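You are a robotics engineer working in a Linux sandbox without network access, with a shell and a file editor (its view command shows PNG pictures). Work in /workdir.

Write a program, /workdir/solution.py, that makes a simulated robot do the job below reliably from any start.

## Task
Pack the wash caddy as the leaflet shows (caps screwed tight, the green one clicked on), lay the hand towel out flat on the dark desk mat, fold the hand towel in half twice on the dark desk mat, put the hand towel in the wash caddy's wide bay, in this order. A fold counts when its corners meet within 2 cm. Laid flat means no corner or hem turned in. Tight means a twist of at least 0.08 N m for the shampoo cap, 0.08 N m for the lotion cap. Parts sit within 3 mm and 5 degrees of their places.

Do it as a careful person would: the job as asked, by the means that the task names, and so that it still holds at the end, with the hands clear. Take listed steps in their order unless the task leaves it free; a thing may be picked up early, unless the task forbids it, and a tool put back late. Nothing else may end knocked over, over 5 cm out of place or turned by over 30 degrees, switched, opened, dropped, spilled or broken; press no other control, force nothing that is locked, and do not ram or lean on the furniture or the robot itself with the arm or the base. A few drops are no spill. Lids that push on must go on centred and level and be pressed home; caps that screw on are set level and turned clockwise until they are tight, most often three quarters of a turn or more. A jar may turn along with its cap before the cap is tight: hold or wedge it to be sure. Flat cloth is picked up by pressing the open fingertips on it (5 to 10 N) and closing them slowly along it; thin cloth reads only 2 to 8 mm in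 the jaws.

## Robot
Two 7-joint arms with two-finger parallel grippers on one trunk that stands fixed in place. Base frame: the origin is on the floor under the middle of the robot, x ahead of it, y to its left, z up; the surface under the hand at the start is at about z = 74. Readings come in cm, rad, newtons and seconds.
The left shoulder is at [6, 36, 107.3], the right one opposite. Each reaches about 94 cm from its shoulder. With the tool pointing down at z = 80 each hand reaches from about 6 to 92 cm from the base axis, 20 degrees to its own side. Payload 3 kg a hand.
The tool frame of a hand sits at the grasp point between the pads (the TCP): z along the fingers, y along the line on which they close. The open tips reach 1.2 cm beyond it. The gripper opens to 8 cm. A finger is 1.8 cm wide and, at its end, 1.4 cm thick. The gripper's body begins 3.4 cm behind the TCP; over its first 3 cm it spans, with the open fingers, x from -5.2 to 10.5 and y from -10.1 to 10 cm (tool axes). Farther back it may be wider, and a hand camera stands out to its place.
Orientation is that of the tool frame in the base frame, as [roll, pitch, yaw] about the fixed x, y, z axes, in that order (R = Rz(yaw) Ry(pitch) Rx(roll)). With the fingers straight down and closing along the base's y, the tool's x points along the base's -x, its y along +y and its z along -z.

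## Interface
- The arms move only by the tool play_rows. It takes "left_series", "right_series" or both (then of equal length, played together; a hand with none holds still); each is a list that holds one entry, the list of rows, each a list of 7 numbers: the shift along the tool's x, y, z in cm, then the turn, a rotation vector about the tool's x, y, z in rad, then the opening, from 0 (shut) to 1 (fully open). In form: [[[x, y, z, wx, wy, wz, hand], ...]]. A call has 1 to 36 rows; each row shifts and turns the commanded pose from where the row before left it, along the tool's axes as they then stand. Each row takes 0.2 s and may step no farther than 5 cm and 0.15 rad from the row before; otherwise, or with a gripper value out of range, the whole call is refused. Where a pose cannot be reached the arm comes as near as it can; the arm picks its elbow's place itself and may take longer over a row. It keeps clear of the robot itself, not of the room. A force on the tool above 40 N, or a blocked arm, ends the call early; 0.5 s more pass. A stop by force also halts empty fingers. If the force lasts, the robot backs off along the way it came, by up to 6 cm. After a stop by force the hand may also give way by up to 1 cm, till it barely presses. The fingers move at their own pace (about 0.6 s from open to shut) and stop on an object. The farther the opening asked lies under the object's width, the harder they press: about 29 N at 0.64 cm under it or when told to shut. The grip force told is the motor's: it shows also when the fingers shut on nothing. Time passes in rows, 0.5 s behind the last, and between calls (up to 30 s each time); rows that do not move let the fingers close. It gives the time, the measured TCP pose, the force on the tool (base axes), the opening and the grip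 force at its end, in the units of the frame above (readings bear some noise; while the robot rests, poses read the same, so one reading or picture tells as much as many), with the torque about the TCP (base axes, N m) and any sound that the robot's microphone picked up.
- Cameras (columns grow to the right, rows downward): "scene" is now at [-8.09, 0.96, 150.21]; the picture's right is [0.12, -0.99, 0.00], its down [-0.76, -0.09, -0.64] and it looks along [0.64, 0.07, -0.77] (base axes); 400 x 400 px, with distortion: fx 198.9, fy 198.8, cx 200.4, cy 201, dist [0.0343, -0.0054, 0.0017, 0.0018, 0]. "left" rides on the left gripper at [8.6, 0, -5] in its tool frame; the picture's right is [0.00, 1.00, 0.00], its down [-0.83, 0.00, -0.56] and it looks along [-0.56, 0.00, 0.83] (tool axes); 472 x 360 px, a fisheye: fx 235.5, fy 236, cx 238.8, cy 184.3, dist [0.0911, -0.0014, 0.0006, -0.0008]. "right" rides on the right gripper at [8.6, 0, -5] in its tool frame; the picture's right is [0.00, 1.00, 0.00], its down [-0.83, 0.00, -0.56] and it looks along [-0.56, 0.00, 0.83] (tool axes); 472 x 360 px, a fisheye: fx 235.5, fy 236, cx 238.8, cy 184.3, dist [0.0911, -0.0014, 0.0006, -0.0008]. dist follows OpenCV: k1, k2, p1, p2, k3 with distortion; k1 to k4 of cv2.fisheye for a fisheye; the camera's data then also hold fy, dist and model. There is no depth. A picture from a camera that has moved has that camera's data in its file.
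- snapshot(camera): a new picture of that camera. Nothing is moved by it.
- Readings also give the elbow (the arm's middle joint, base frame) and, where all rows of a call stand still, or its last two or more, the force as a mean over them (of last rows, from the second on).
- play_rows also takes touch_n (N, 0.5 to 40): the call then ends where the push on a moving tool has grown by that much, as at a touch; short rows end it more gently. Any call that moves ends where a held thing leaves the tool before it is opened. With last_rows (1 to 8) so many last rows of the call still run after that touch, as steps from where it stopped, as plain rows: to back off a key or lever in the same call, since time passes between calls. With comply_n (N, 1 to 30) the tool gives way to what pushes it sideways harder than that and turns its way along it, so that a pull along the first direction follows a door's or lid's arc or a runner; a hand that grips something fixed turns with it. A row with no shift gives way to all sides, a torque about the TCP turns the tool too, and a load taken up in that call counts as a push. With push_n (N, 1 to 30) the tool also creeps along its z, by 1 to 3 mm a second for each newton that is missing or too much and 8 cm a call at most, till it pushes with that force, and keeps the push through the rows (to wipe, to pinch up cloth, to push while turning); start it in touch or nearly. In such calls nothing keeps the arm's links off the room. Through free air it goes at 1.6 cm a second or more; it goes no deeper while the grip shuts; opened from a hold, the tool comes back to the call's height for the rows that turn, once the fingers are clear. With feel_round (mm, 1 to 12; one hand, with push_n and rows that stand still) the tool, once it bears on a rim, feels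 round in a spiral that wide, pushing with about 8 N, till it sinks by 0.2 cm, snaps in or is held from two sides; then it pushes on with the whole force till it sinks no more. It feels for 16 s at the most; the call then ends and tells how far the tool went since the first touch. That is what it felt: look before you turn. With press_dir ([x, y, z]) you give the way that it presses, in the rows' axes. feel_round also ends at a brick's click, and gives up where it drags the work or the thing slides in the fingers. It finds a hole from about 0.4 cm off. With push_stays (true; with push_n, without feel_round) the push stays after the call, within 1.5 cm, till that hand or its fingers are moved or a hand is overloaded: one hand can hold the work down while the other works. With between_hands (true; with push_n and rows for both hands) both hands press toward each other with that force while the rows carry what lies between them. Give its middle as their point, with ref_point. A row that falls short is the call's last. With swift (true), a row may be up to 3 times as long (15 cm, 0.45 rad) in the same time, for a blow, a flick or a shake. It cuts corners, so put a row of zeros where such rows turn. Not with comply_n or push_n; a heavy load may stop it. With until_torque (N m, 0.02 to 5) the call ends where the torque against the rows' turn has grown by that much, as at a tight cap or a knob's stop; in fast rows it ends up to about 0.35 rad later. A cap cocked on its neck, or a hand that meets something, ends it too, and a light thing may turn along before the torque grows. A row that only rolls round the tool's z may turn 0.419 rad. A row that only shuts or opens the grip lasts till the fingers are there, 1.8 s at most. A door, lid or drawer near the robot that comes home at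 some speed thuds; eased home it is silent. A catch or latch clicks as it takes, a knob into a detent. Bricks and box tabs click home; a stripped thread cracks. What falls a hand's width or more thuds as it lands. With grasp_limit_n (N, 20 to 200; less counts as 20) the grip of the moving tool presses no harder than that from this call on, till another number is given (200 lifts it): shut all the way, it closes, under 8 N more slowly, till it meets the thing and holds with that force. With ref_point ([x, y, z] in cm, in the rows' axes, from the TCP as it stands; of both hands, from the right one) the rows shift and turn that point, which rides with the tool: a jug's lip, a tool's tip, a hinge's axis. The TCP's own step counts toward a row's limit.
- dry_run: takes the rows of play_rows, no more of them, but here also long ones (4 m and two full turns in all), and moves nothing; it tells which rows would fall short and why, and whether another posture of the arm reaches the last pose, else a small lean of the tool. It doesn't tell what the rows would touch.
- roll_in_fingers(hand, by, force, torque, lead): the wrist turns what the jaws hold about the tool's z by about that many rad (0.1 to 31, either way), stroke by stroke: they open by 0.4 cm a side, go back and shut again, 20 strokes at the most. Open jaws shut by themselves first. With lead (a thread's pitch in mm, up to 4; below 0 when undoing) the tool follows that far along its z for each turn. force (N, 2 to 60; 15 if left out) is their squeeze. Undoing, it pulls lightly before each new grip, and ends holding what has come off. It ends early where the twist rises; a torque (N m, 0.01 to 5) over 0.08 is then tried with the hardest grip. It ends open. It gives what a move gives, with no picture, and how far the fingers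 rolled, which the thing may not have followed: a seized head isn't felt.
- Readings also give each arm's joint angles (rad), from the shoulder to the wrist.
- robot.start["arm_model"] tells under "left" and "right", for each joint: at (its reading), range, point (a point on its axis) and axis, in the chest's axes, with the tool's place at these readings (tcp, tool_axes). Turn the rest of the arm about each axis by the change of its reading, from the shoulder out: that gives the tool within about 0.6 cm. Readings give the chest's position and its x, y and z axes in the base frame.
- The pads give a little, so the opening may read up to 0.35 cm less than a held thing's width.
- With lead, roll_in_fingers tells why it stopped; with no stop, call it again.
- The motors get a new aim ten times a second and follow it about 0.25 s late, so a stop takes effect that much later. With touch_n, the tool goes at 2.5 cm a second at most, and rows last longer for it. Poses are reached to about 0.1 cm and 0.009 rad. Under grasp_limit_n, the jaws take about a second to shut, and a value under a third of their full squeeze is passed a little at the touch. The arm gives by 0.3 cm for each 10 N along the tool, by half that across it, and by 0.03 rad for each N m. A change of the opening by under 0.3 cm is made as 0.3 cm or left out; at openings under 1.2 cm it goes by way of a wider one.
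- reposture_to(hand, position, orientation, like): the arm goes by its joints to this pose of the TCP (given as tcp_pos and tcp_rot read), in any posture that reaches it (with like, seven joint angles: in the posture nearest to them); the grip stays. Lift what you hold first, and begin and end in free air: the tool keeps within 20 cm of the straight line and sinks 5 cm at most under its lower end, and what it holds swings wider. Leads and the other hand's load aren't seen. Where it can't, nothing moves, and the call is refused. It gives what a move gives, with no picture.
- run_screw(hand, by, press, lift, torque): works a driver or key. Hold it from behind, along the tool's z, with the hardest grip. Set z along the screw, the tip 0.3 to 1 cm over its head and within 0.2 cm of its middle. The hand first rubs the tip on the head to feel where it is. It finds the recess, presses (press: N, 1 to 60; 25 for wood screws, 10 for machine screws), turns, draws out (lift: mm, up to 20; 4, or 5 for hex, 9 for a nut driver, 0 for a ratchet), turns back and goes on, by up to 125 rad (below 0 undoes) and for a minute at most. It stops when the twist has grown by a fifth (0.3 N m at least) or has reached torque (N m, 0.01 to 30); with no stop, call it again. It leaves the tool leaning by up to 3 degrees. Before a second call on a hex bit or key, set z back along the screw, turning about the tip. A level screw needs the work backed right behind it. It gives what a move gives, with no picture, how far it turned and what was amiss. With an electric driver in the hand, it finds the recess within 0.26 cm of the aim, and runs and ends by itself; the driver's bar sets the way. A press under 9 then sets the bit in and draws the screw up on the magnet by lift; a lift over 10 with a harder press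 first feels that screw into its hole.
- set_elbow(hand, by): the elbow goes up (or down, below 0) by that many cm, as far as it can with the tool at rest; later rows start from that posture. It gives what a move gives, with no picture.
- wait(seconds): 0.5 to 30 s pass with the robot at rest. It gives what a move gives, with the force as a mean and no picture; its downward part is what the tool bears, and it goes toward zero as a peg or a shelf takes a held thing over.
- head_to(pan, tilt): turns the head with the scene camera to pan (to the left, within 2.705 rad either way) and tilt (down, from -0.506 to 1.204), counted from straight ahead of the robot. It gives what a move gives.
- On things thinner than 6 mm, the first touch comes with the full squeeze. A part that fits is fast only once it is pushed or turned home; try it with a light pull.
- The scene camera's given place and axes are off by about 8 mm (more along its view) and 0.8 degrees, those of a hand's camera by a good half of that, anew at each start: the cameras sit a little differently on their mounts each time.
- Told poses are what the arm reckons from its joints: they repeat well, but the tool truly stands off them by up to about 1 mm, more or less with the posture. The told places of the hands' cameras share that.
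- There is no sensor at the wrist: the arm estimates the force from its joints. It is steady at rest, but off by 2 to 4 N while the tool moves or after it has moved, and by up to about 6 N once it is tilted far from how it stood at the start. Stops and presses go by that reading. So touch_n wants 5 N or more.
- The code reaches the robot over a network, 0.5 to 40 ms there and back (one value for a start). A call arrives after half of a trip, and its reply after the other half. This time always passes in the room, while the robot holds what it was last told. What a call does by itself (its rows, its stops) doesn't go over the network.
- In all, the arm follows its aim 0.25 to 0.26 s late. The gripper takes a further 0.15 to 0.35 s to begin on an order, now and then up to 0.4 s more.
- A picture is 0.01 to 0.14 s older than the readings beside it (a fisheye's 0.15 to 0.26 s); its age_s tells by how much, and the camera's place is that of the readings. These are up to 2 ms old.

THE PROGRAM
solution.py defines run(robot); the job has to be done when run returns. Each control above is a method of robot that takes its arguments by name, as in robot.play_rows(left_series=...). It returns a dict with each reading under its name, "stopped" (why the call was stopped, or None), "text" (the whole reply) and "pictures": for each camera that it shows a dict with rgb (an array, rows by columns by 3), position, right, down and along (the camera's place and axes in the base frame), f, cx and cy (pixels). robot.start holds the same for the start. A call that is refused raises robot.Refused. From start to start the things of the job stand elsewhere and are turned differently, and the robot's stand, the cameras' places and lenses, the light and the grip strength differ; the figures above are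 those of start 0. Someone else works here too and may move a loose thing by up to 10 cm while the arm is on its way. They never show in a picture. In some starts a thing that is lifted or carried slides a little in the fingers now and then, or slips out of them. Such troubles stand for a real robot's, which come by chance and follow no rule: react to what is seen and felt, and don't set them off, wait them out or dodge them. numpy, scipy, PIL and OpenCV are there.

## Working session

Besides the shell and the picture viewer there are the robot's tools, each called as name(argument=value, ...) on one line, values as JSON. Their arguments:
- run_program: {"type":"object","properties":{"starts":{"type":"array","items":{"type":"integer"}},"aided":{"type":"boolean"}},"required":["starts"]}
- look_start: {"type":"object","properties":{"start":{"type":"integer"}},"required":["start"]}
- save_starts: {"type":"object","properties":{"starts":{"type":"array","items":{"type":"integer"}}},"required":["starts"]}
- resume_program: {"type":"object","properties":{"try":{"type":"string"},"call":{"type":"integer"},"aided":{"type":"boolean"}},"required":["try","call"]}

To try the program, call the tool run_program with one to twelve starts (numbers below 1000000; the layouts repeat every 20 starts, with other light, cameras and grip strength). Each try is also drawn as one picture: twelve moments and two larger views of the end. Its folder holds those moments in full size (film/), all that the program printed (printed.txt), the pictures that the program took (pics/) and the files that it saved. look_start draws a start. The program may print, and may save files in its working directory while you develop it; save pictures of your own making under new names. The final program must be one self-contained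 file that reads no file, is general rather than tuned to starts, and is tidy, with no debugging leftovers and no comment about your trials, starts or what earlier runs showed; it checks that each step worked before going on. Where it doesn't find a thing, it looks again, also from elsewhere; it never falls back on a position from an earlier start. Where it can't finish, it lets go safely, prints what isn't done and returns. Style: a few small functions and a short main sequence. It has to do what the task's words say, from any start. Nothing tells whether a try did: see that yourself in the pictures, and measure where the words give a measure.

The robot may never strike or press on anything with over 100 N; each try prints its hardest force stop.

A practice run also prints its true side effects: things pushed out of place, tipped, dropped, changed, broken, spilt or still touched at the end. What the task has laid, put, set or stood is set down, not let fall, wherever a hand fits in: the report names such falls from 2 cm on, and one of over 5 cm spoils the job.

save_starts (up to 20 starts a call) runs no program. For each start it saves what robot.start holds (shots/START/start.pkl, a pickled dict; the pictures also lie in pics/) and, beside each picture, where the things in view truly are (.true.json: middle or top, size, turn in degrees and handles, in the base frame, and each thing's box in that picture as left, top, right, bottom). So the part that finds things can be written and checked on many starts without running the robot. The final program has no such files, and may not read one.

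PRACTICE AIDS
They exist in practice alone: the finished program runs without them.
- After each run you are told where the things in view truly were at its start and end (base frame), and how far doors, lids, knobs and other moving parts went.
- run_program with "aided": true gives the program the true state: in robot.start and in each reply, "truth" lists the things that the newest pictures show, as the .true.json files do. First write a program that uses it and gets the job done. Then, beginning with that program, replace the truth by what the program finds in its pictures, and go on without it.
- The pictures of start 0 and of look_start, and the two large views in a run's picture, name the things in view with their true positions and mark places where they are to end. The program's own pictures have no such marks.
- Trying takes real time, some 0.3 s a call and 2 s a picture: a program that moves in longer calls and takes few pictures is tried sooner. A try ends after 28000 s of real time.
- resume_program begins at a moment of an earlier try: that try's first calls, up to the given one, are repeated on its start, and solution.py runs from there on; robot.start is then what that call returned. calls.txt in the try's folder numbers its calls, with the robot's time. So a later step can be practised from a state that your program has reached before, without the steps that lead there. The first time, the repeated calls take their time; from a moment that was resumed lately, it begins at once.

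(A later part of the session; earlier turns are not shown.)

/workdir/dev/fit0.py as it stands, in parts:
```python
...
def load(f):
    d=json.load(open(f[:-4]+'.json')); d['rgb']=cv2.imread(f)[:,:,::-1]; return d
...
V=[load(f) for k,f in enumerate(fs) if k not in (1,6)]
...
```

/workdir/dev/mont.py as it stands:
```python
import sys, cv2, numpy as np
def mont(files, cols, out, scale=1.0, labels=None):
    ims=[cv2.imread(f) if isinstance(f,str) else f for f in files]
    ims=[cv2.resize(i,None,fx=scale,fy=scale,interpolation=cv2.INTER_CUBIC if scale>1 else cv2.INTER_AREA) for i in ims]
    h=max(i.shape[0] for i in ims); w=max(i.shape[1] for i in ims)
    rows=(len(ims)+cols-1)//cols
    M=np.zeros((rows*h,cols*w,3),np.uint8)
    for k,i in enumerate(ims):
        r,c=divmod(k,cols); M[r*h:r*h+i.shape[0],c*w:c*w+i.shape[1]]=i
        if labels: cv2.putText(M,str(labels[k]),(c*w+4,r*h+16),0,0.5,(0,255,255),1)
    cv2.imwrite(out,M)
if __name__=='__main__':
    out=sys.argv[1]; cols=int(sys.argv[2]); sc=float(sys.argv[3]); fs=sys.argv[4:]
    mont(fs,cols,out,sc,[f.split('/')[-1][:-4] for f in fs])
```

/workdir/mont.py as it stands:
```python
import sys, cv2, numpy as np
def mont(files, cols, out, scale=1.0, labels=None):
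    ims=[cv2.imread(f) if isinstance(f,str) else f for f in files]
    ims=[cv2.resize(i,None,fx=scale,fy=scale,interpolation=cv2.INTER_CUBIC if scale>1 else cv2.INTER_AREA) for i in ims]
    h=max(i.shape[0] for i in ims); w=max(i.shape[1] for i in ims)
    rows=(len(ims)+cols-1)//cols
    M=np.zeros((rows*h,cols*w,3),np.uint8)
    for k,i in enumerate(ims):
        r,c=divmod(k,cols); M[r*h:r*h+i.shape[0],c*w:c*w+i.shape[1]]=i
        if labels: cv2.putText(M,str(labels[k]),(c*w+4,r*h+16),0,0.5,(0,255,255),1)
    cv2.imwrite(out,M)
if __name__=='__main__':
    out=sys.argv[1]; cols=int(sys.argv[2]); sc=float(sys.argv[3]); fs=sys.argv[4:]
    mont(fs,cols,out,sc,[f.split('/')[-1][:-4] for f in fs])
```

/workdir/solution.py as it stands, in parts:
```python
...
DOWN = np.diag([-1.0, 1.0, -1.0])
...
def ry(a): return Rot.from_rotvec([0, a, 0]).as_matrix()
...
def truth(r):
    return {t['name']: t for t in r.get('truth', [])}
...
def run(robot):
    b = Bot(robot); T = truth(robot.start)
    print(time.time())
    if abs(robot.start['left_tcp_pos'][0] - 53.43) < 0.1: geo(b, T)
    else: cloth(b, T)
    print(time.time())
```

View /workdir/v/a.png

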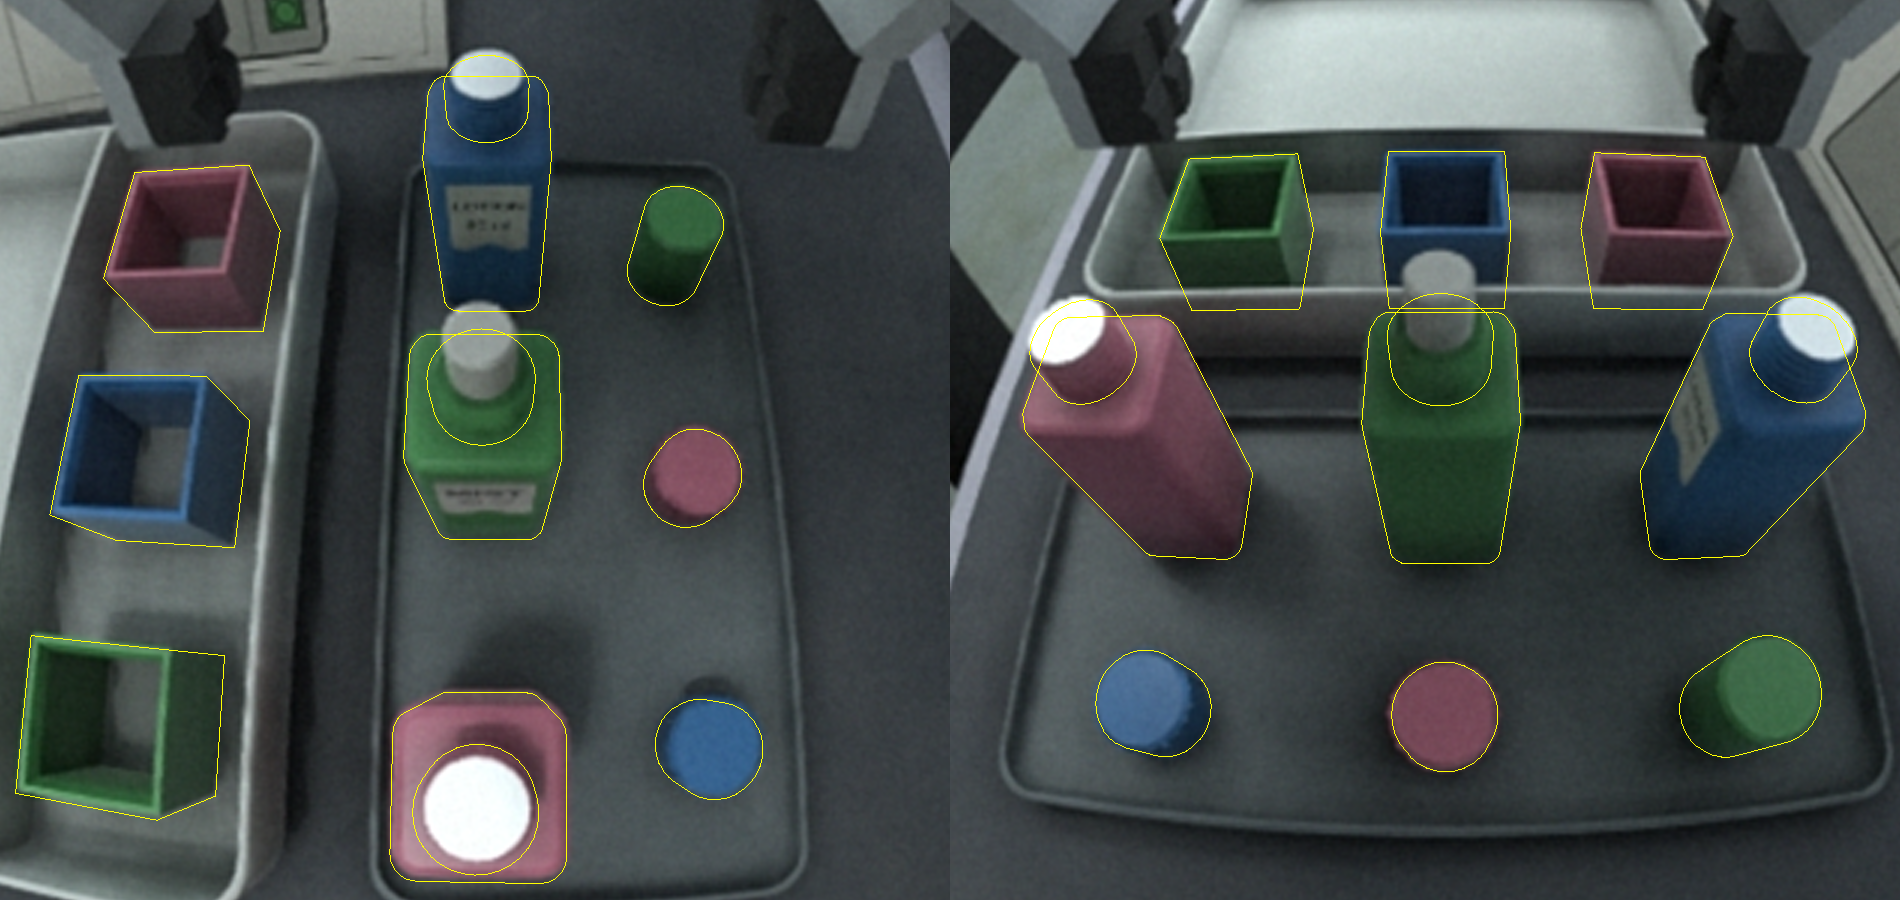

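```bash
cd /workdir
cat > dev/motion.py <<'E'
import cv2
import numpy as np
from scipy.ndimage import map_coordinates
from scipy.optimize import least_squares
from scipy.spatial.transform import Rotation

UP = np.array([0.0, 0.0, 1.0])
TIP = 1.2


class Trouble(Exception):
    """A step that cannot be finished."""


def turn(vector):
    return Rotation.from_rotvec(vector).as_matrix()


def turn_between(a, b):
    return Rotation.from_matrix(a.T @ b).as_rotvec()


def unit(v):
    return v / (np.linalg.norm(v) + 1e-12)


def heading(v):
    return np.arctan2(v[1], v[0])


def wrap(angle, period=2 * np.pi):
    return (angle + period / 2) % period - period / 2


def at(xy, z):
    return np.array([xy[0], xy[1], z], float)


def down(yaw=0.0, tilt=0.0):
    """Fingers down, the camera looking along yaw; a positive tilt raises the camera."""
    return turn([0, 0, yaw]) @ turn([0, tilt, 0]) @ np.diag([-1.0, 1.0, -1.0])


class Hand:
    def __init__(self, rig, name):
        self.rig, self.name = rig, name
        self.opening = min(self.gap, 8.0)
        self.shoulder = np.array(rig.state["chest position"]) + [6, 36 if name == "left" else -36, 0]

    def read(self, what):
        return self.rig.state[f"{self.name}_{what}"]

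    pos = property(lambda self: np.array(self.read("tcp_pos")))
    rot = property(lambda self: Rotation.from_euler("xyz", self.read("tcp_rot")).as_matrix())
    gap = property(lambda self: self.read("finger_gap"))

    def go(self, pos=None, rot=None, opening=None, **options):
        return self.rig.follow({self: [(pos, rot, opening)]}, **options)

    def go_exactly(self, pos, rot, within=0.06):
        for _ in range(5):
            self.go(pos, rot)
            if np.abs(self.pos - pos).max() < within and np.abs(turn_between(self.rot, rot)).max() < 0.006:
                break


class Rig:
    def __init__(self, robot):
        self.robot, self.state = robot, robot.start
        self.left, self.right = Hand(self, "left"), Hand(self, "right")

    def call(self, tool, **arguments):
        self.state = getattr(self.robot, tool)(**arguments)
        return self.state

    def follow(self, ways, step=4.0, spin=0.14, rest=0, **options):
        """Takes each hand through its (position, rotation, opening) marks in step; None keeps a value."""
        poses = {hand: [(hand.pos, hand.rot, hand.opening)] for hand in ways}
        for marks in zip(*ways.values()):
            legs = []
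            for hand, mark in zip(ways, marks):
                old = poses[hand][-1]
                new = [o if m is None else m for o, m in zip(old, mark)]
                legs.append((hand, old, new[0] - old[0], turn_between(old[1], new[1]), new[2]))
            count = int(np.ceil(max(max(np.linalg.norm(s) / step, np.linalg.norm(w) / spin, 1) for _, _, s, w, _ in legs)))
            for hand, (pos, rot, _), shift, twist, opening in legs:
                poses[hand] += [(pos + shift * k / count, rot @ turn(twist * k / count), opening) for k in range(1, count + 1)]
        rows = {}
        for hand, way in poses.items():
            way += [way[-1]] * rest
            rows[hand] = [[*(a[1].T @ (b[0] - a[0])).tolist(), *turn_between(a[1], b[1]).tolist(), b[2] / 8] for a, b in zip(way, way[1:])]
            hand.opening = way[-1][2]
        for first in range(0, len(next(iter(rows.values()))), 36):
            series = {f"{hand.name}_series": [r[first:first + 36]] for hand, r in rows.items()}
            if self.call("play_rows", **series, **options)["stopped"]:
                return False
        return True
E
cat > dev/dbg.py <<'E'


import time as _time, json as _json
_LOG = []
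def log(*a):
    s = ' '.join(str(np.round(x, 2).tolist()) if isinstance(x, (np.ndarray, float, np.floating)) else str(x) for x in a)
    with open('log.txt', 'a') as f: f.write(s + '\n')
_LAY = LAYOUTS
def layout(robot):
    return int(np.argmin([np.abs(np.array(l) - robot.start['left_tcp_pos']).sum() for l in _LAY]))
class Spy:
    def __init__(s, r): s._r = r; s.start = r.start; s.Refused = r.Refused; s.n = 0; s.t0 = _time.time(); s.truth = {t['name']: t for t in r.start.get('truth', [])}
    def __getattr__(s, name):
        def f(**kw):
            r = getattr(s._r, name)(**kw); s.n += 1
            if name == 'snapshot':
                s.truth.update({t['name']: t for t in r.get('truth', [])}); log(f'  #{s.n} snap', kw['camera']); return r
            hs = [h for h in ('left', 'right') if h + '_series' in kw or kw.get('hand') == h]
            o = {k: (np.round(v, 2).tolist() if not isinstance(v, str) else v) for k, v in kw.items() if not k.endswith('series') and k != 'hand'}
            if 't' not in r: log(f'  #{s.n}', name, r['text']); return r
            known = tuple(['t:', 'left_', 'right_', 'chest', 'head', 'left joints', 'right joints'])
            extra = [l for l in r['text'].split('\n') if not l.startswith(known)]
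            log(f'  #{s.n} t={r["t"]} r={_time.time()-s.t0:.0f}', '' if name == 'play_rows' else name, o or '', *[f'{h[0]}:p{r[h+"_tcp_pos"]} F{r[h+"_ft_force"]} g{r[h+"_finger_gap"]} q{np.round(r[h+"_joint angles"],1).tolist()}' for h in hs], *[e[:300] for e in extra])
            return r
        return f
E
cat > build.py <<'E'
import sys, pickle
L=[pickle.load(open(f'/workdir/shots/{i}/start.pkl','rb'))['left_tcp_pos'] for i in range(20)]
open('/workdir/solution.py','w').write('\n\n'.join(open(f'/workdir/dev/{n}.py').read().replace('LAYOUTS',str(L)).strip('\n')+'\n' for n in sys.argv[1:]))
E
cat > dev/e3.py <<'E'
def show(rig, names, cam='scene'):
    rig.robot.snapshot(camera=cam)
    for n in names:
        t = rig.robot.truth[n]; log('TRUE', n, {k: v for k, v in t.items() if k in ('centre', 'yaw', 'tilt', 'own_corners', 'lies_open', 'top_z')})
def kit(rig):
    T = rig.robot.truth; h = rig.right; c = np.array(T['wash caddy']['centre'])
    sock = {'shampoo': c[:2] + [8.2, -9.75], 'lotion': c[:2] + [0, -9.75], 'mist': c[:2] + [-8.2, -9.75]}
    for n, z in (('shampoo', 82.0), ('mist', 83.0), ('lotion', 82.2)):
        R = down(0, 0.25); show(rig, [n + ' bottle'])
        b = np.array(T[n + ' bottle']['centre'])
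        h.go(at(b, 89), R, 6.0, rest=2); show(rig, [n + ' bottle'], 'right')
        b = np.array(T[n + ' bottle']['centre'])
        h.go(at(b, 89), R); h.go_exactly(at(b, z), R); h.go(opening=0, rest=3); show(rig, [n + ' bottle'], 'right')
        h.go(at(b, z + 5.3), R, step=2, rest=2); show(rig, [n + ' bottle'], 'right')
        s = sock[n]; lane = (b[1] + s[1]) / 2
        rig.follow({h: [(at([b[0], lane], z + 5.3), R, None), (at([s[0], lane], z + 5.3), R, None), (at(s, z + 5.3), R, None)]}, step=3)
        h.go_exactly(at(s, z + 5), R); show(rig, [n + ' bottle'], 'right')
        h.go(at(s, z - 0.5), R, step=1, touch_n=6); h.go(opening=5.5, rest=3); h.go(at(s, 89), R, rest=2); show(rig, [n + ' bottle'], 'right')
    for n, z in (('shampoo', 76.1), ('lotion', 76.1), ('mist', 77.0)):
        R = down(0, 0); show(rig, [n + ' cap'])
        b = np.array(T[n + ' cap']['centre'])
        rig.follow({h: [(at([max(b[0], 39), b[1]], 89), R, 5.5), (at(b, 80), R, 5.5)]}, rest=2); show(rig, [n + ' cap'], 'right')
        b = np.array(T[n + ' cap']['centre'])
        h.go_exactly(at(b, z), R); h.go(opening=0, rest=3); show(rig, [n + ' cap', n + ' bottle'], 'right')
        s = np.array(T[n + ' bottle']['centre']); top = 86.2 if n == 'mist' else 84.6
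        R2 = R
        rig.follow({h: [(at(b, 79), R, None), (at([max(b[0], 39), b[1]], 89), R, None), (at([max(s[0], 39), s[1] - 5], top + z - 74.4 + 1), R, None), (at(s, top + z - 74.4 + 1), R, None)]}, step=3)
        h.go_exactly(at(s, top + z - 74.4 + 0.4), R); show(rig, [n + ' cap', n + ' bottle'], 'right')
        h.go(at(s, 83 + z - 74.4), R, step=0.4, touch_n=6); show(rig, [n + ' cap', n + ' bottle'], 'right')
        if n == 'mist':
            h.go(rest=12, push_n=25); show(rig, [n + ' cap', n + ' bottle'], 'right')
        else:
            for k in range(2):
                rig.call('roll_in_fingers', hand='right', by=12, force=20, torque=0.15, lead=3); show(rig, [n + ' cap', n + ' bottle'], 'right')
            h.opening = h.gap
        h.go(opening=5.5, rest=3); h.go(at([max(s[0], 39), s[1]], 91), R, rest=2); show(rig, [n + ' cap', n + ' bottle'], 'right')

def corners(rig, c):
    L, Rh = rig.left, rig.right
    rig.follow({L: [(L.pos + [0, 0, 6], None, None), (np.array([c[0] + 3, c[1] + 42, 106]), down(0, 0.38), 8.0)], Rh: [(Rh.pos + [0, 0, 6], None, None), (np.array([45, c[1] + 5, 100]), down(0.5), 8.0)]}, rest=2)
    show(rig, ['hand towel'], 'left')
    return np.array(rig.robot.truth['hand towel']['own_corners'])
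def pinch(rig, spots, o=4.0):
    rig.follow({h: [(at(p, 86), R, o), (at(p, 77.5), R, o)] for h, (p, R) in spots.items()})
    for h, (p, R) in spots.items():
        h.go(at(p, 74), R, step=0.5, touch_n=5)
    for h, (p, R) in spots.items():
        rig.follow({h: [(None, None, x) for x in [o] * 2 + list(np.linspace(o, 0, 8)) + [0, 0]]}, push_n=7, press_dir=(R.T @ -UP).tolist())
def fit_yaw(h, p, a):
    az = heading(p[:2] - h.shoulder[:2]); return az + wrap(a - az, np.pi)
def release(rig, hands, o=4.0):
    rig.follow({h: [(None, None, x) for x in np.linspace(1, o, 4)] for h in hands}, rest=2)
def towel(rig, V):
    T = rig.robot.truth; L, Rh = rig.left, rig.right; c = np.array(T['wash caddy']['centre'])
    K = corners(rig, c); m = np.array(T['hand towel']['centre'])
    d = unit((m - K[0])[:2]); x0 = max(c[0] - 15, 37)
    pinch(rig, {L: (K[0, :2] + 2 * d, down(fit_yaw(L, K[0], heading(d))))})
    xm = x0 + 12; yr = c[1] + 25
    Rl = down(np.pi / 2 * V.get('s', 1))
    rig.follow({L: [(L.pos + [0, 0, 10], None, None), (np.array([xm, yr + 46, 121]), Rl, None), (np.array([xm, yr + 20, 96]), Rl, None), (np.array([xm, yr + 6, 82]), Rl, None), (np.array([xm, yr, 76]), Rl, None)]}, step=4)
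    release(rig, [L]); K = corners(rig, c)
    # diagonal
    d = unit((K[2] - K[0])[:2])
    pinch(rig, {Rh: (K[0, :2] + 1.8 * d, down(fit_yaw(Rh, K[0], heading(d)))), L: (K[2, :2] - 1.8 * d, down(fit_yaw(L, K[2], heading(d) + V.get('ds', 0))))})
    rr, rl = Rh.rot, L.rot
    def both(x, z, w, rr, rl): return (np.array([x, yr + 19 - w / 2, z]), rr, None), (np.array([x, yr + 19 + w / 2, z]), rl, None)
    def go2(ms, **kw): return rig.follow({Rh: [m[0] for m in ms], L: [m[1] for m in ms]}, **kw)
    go2([both(xm, 88, 36, rr, rl), both(x0 + 1, 102, 36, rr, rl)], rest=2); rig.robot.snapshot(camera='scene')
    go2([both(x0 + 1, 102, 48, rr, rl)], touch_n=6, step=0.5); w = np.linalg.norm(L.pos - Rh.pos) - 1.5; log('TAUT', w + 1.5); show(rig, ['hand towel'])
    go2([both(x0 + 1, 97, w, rr, rl), both(x0 + 12, 88, w, rr, rl), both(x0 + 21, 80, w, rr, rl), both(x0 + 24, 76, w, rr, rl)], step=3)
    release(rig, [L, Rh]); K = corners(rig, c)
    # long edge: far right corner with near left one, or the other pair
    a, b = (0, 3) if V.get('pair', 0) == 0 else (1, 2)
    if K[a, 1] > K[b, 1]: a, b = b, a
    e = unit((K[b] - K[a])[:2]); n = np.array([-e[1], e[0]]); n *= np.sign(n @ (K.mean(0) - K[a])[:2])
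    ins = V.get('ins', 1.5); sk = V.get('sk', 0) * np.sign(e[0] * n[1] - e[1] * n[0])
    ya, yb = fit_yaw(Rh, K[a], heading(n) - sk), fit_yaw(L, K[b], heading(n) + sk)
    pinch(rig, {Rh: (K[a, :2] + ins * (e + n), down(ya)), L: (K[b, :2] + ins * (n - e), down(yb))}, V.get('o', 4.0))
    rot = np.pi / 2 - heading(e); rr, rl = down(ya + rot), down(yb + rot)
    back = (turn([0, 0, rot])[:2, :2] @ n)[0] > 0; log('back', back, rot)
    xs, sg = (x0 + 27, -1) if back else (x0 - 2, 1)
    w = np.linalg.norm(L.pos - Rh.pos) - 2
    rig.follow({h: [(h.pos + [0, 0, 12], None, None)] for h in (L, Rh)})
    go2([both(xs, 103, w, rr, rl)], rest=2); show(rig, ['hand towel'])
    go2([both(xs, 103, 42, rr, rl)], touch_n=6, step=0.5); w = np.linalg.norm(L.pos - Rh.pos) - 1.0; log('TAUT', w + 1); show(rig, ['hand towel'])
    go2([both(xs, 99, w, rr, rl), both(xs + sg * 11, 91, w, rr, rl), both(xs + sg * 21, 81, w, rr, rl), both(xs + sg * 26, 76, w, rr, rl)], step=3, rest=2)
    show(rig, ['hand towel'], 'left'); rig.robot.snapshot(camera='right')
    release(rig, [L, Rh]); K = corners(rig, c)
    # fold 1: far edge to near edge
    o = np.argsort(K[:, 0]); near = sorted(o[:2], key=lambda i: K[i, 1]); far = sorted(o[2:], key=lambda i: K[i, 1])
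    e = unit((K[far[1]] - K[far[0]] + K[near[1]] - K[near[0]])[:2]); n = np.array([-e[1], e[0]]); yaw = heading(-n)
    t0, t1 = V.get('t', (0, 0)); ie = V.get('ie', ins)
    S = {Rh: K[far[0], :2] + ie * e + ins * n, L: K[far[1], :2] - ie * e + ins * n}
    E = {Rh: K[near[0], :2] + ie * e - ins * n, L: K[near[1], :2] - ie * e - ins * n}
    pinch(rig, {h: (S[h], down(yaw, t0)) for h in S}, V.get('o', 4.0))
    way = [(0.0, 2), (0.2, 7), (0.5, 10), (0.75, 7.5), (0.95, 3.5), (1.0, 1.5)]
    rig.follow({h: [(at(S[h] + (E[h] - S[h]) * u, 75.3 + z), down(yaw, t0 + (t1 - t0) * min(1, u * 1.3)), None) for u, z in way] for h in S}, step=2, rest=2)
    show(rig, ['hand towel'], 'left'); rig.robot.snapshot(camera='right')
    release(rig, [L, Rh]); K = corners(rig, c)
    # fold 2: left end to right end
    S = (K[far[1], :2] + K[near[1], :2]) / 2 - n * 5 - e * 2; E = (K[far[0], :2] + K[near[0], :2]) / 2 - n * 5 + e * 2
    yaw = heading(e); s = 1
    if V.get('flip'): yaw -= np.pi; s = -1
    pinch(rig, {L: (S, down(yaw, s * min(t0, 0.35 if s < 0 else 1)))}, V.get('o2', 6.0)); show(rig, ['hand towel'], 'left')
    way = [(0.0, 2), (0.2, 9), (0.5, 14), (0.75, 10), (0.95, 4.5), (1.0, 2.5)]
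    rig.follow({L: [(at(S + (E - S) * u, 75.6 + z), down(yaw, s * (t0 + (t1 - t0) * min(1, u * 1.3))), None) for u, z in way]}, step=2, rest=2)
    show(rig, ['hand towel'], 'left')
    release(rig, [L], 6.0); K = corners(rig, c)
    L.go(np.array([K[:, 0].mean() + 5, K[:, 1].mean() + 5, 88]), down(0, 0.2), rest=2); rig.robot.snapshot(camera='left')
VARS = {8: {}, 10: dict(t=(0.5, -0.35), pair=1), 17: dict(t=(0.3, -0.3), sk=0.78, s=-1), 4: dict(t=(0.5, -0.3), ins=2.5, o=4.0, pair=1, flip=1), 11: dict(t=(0.5, -0.35), ins=1.2, o=2.5, s=-1, o2=4.0),
        12: dict(t=(0.0, -0.3), ins=2, ie=3.5, o=5, pair=1, o2=8.0), 18: dict(t=(0.6, -0.35), sk=0.78, ins=1.5, ie=1.0, o=3, o2=4.0)}
def run(robot):
    rig = Rig(Spy(robot)); k = layout(robot)
    if k in VARS: towel(rig, VARS[k])
    else: kit(rig)
E
python3 build.py motion dbg e3; python3 -m py_compile solution.py
```

```text
(no output)
```

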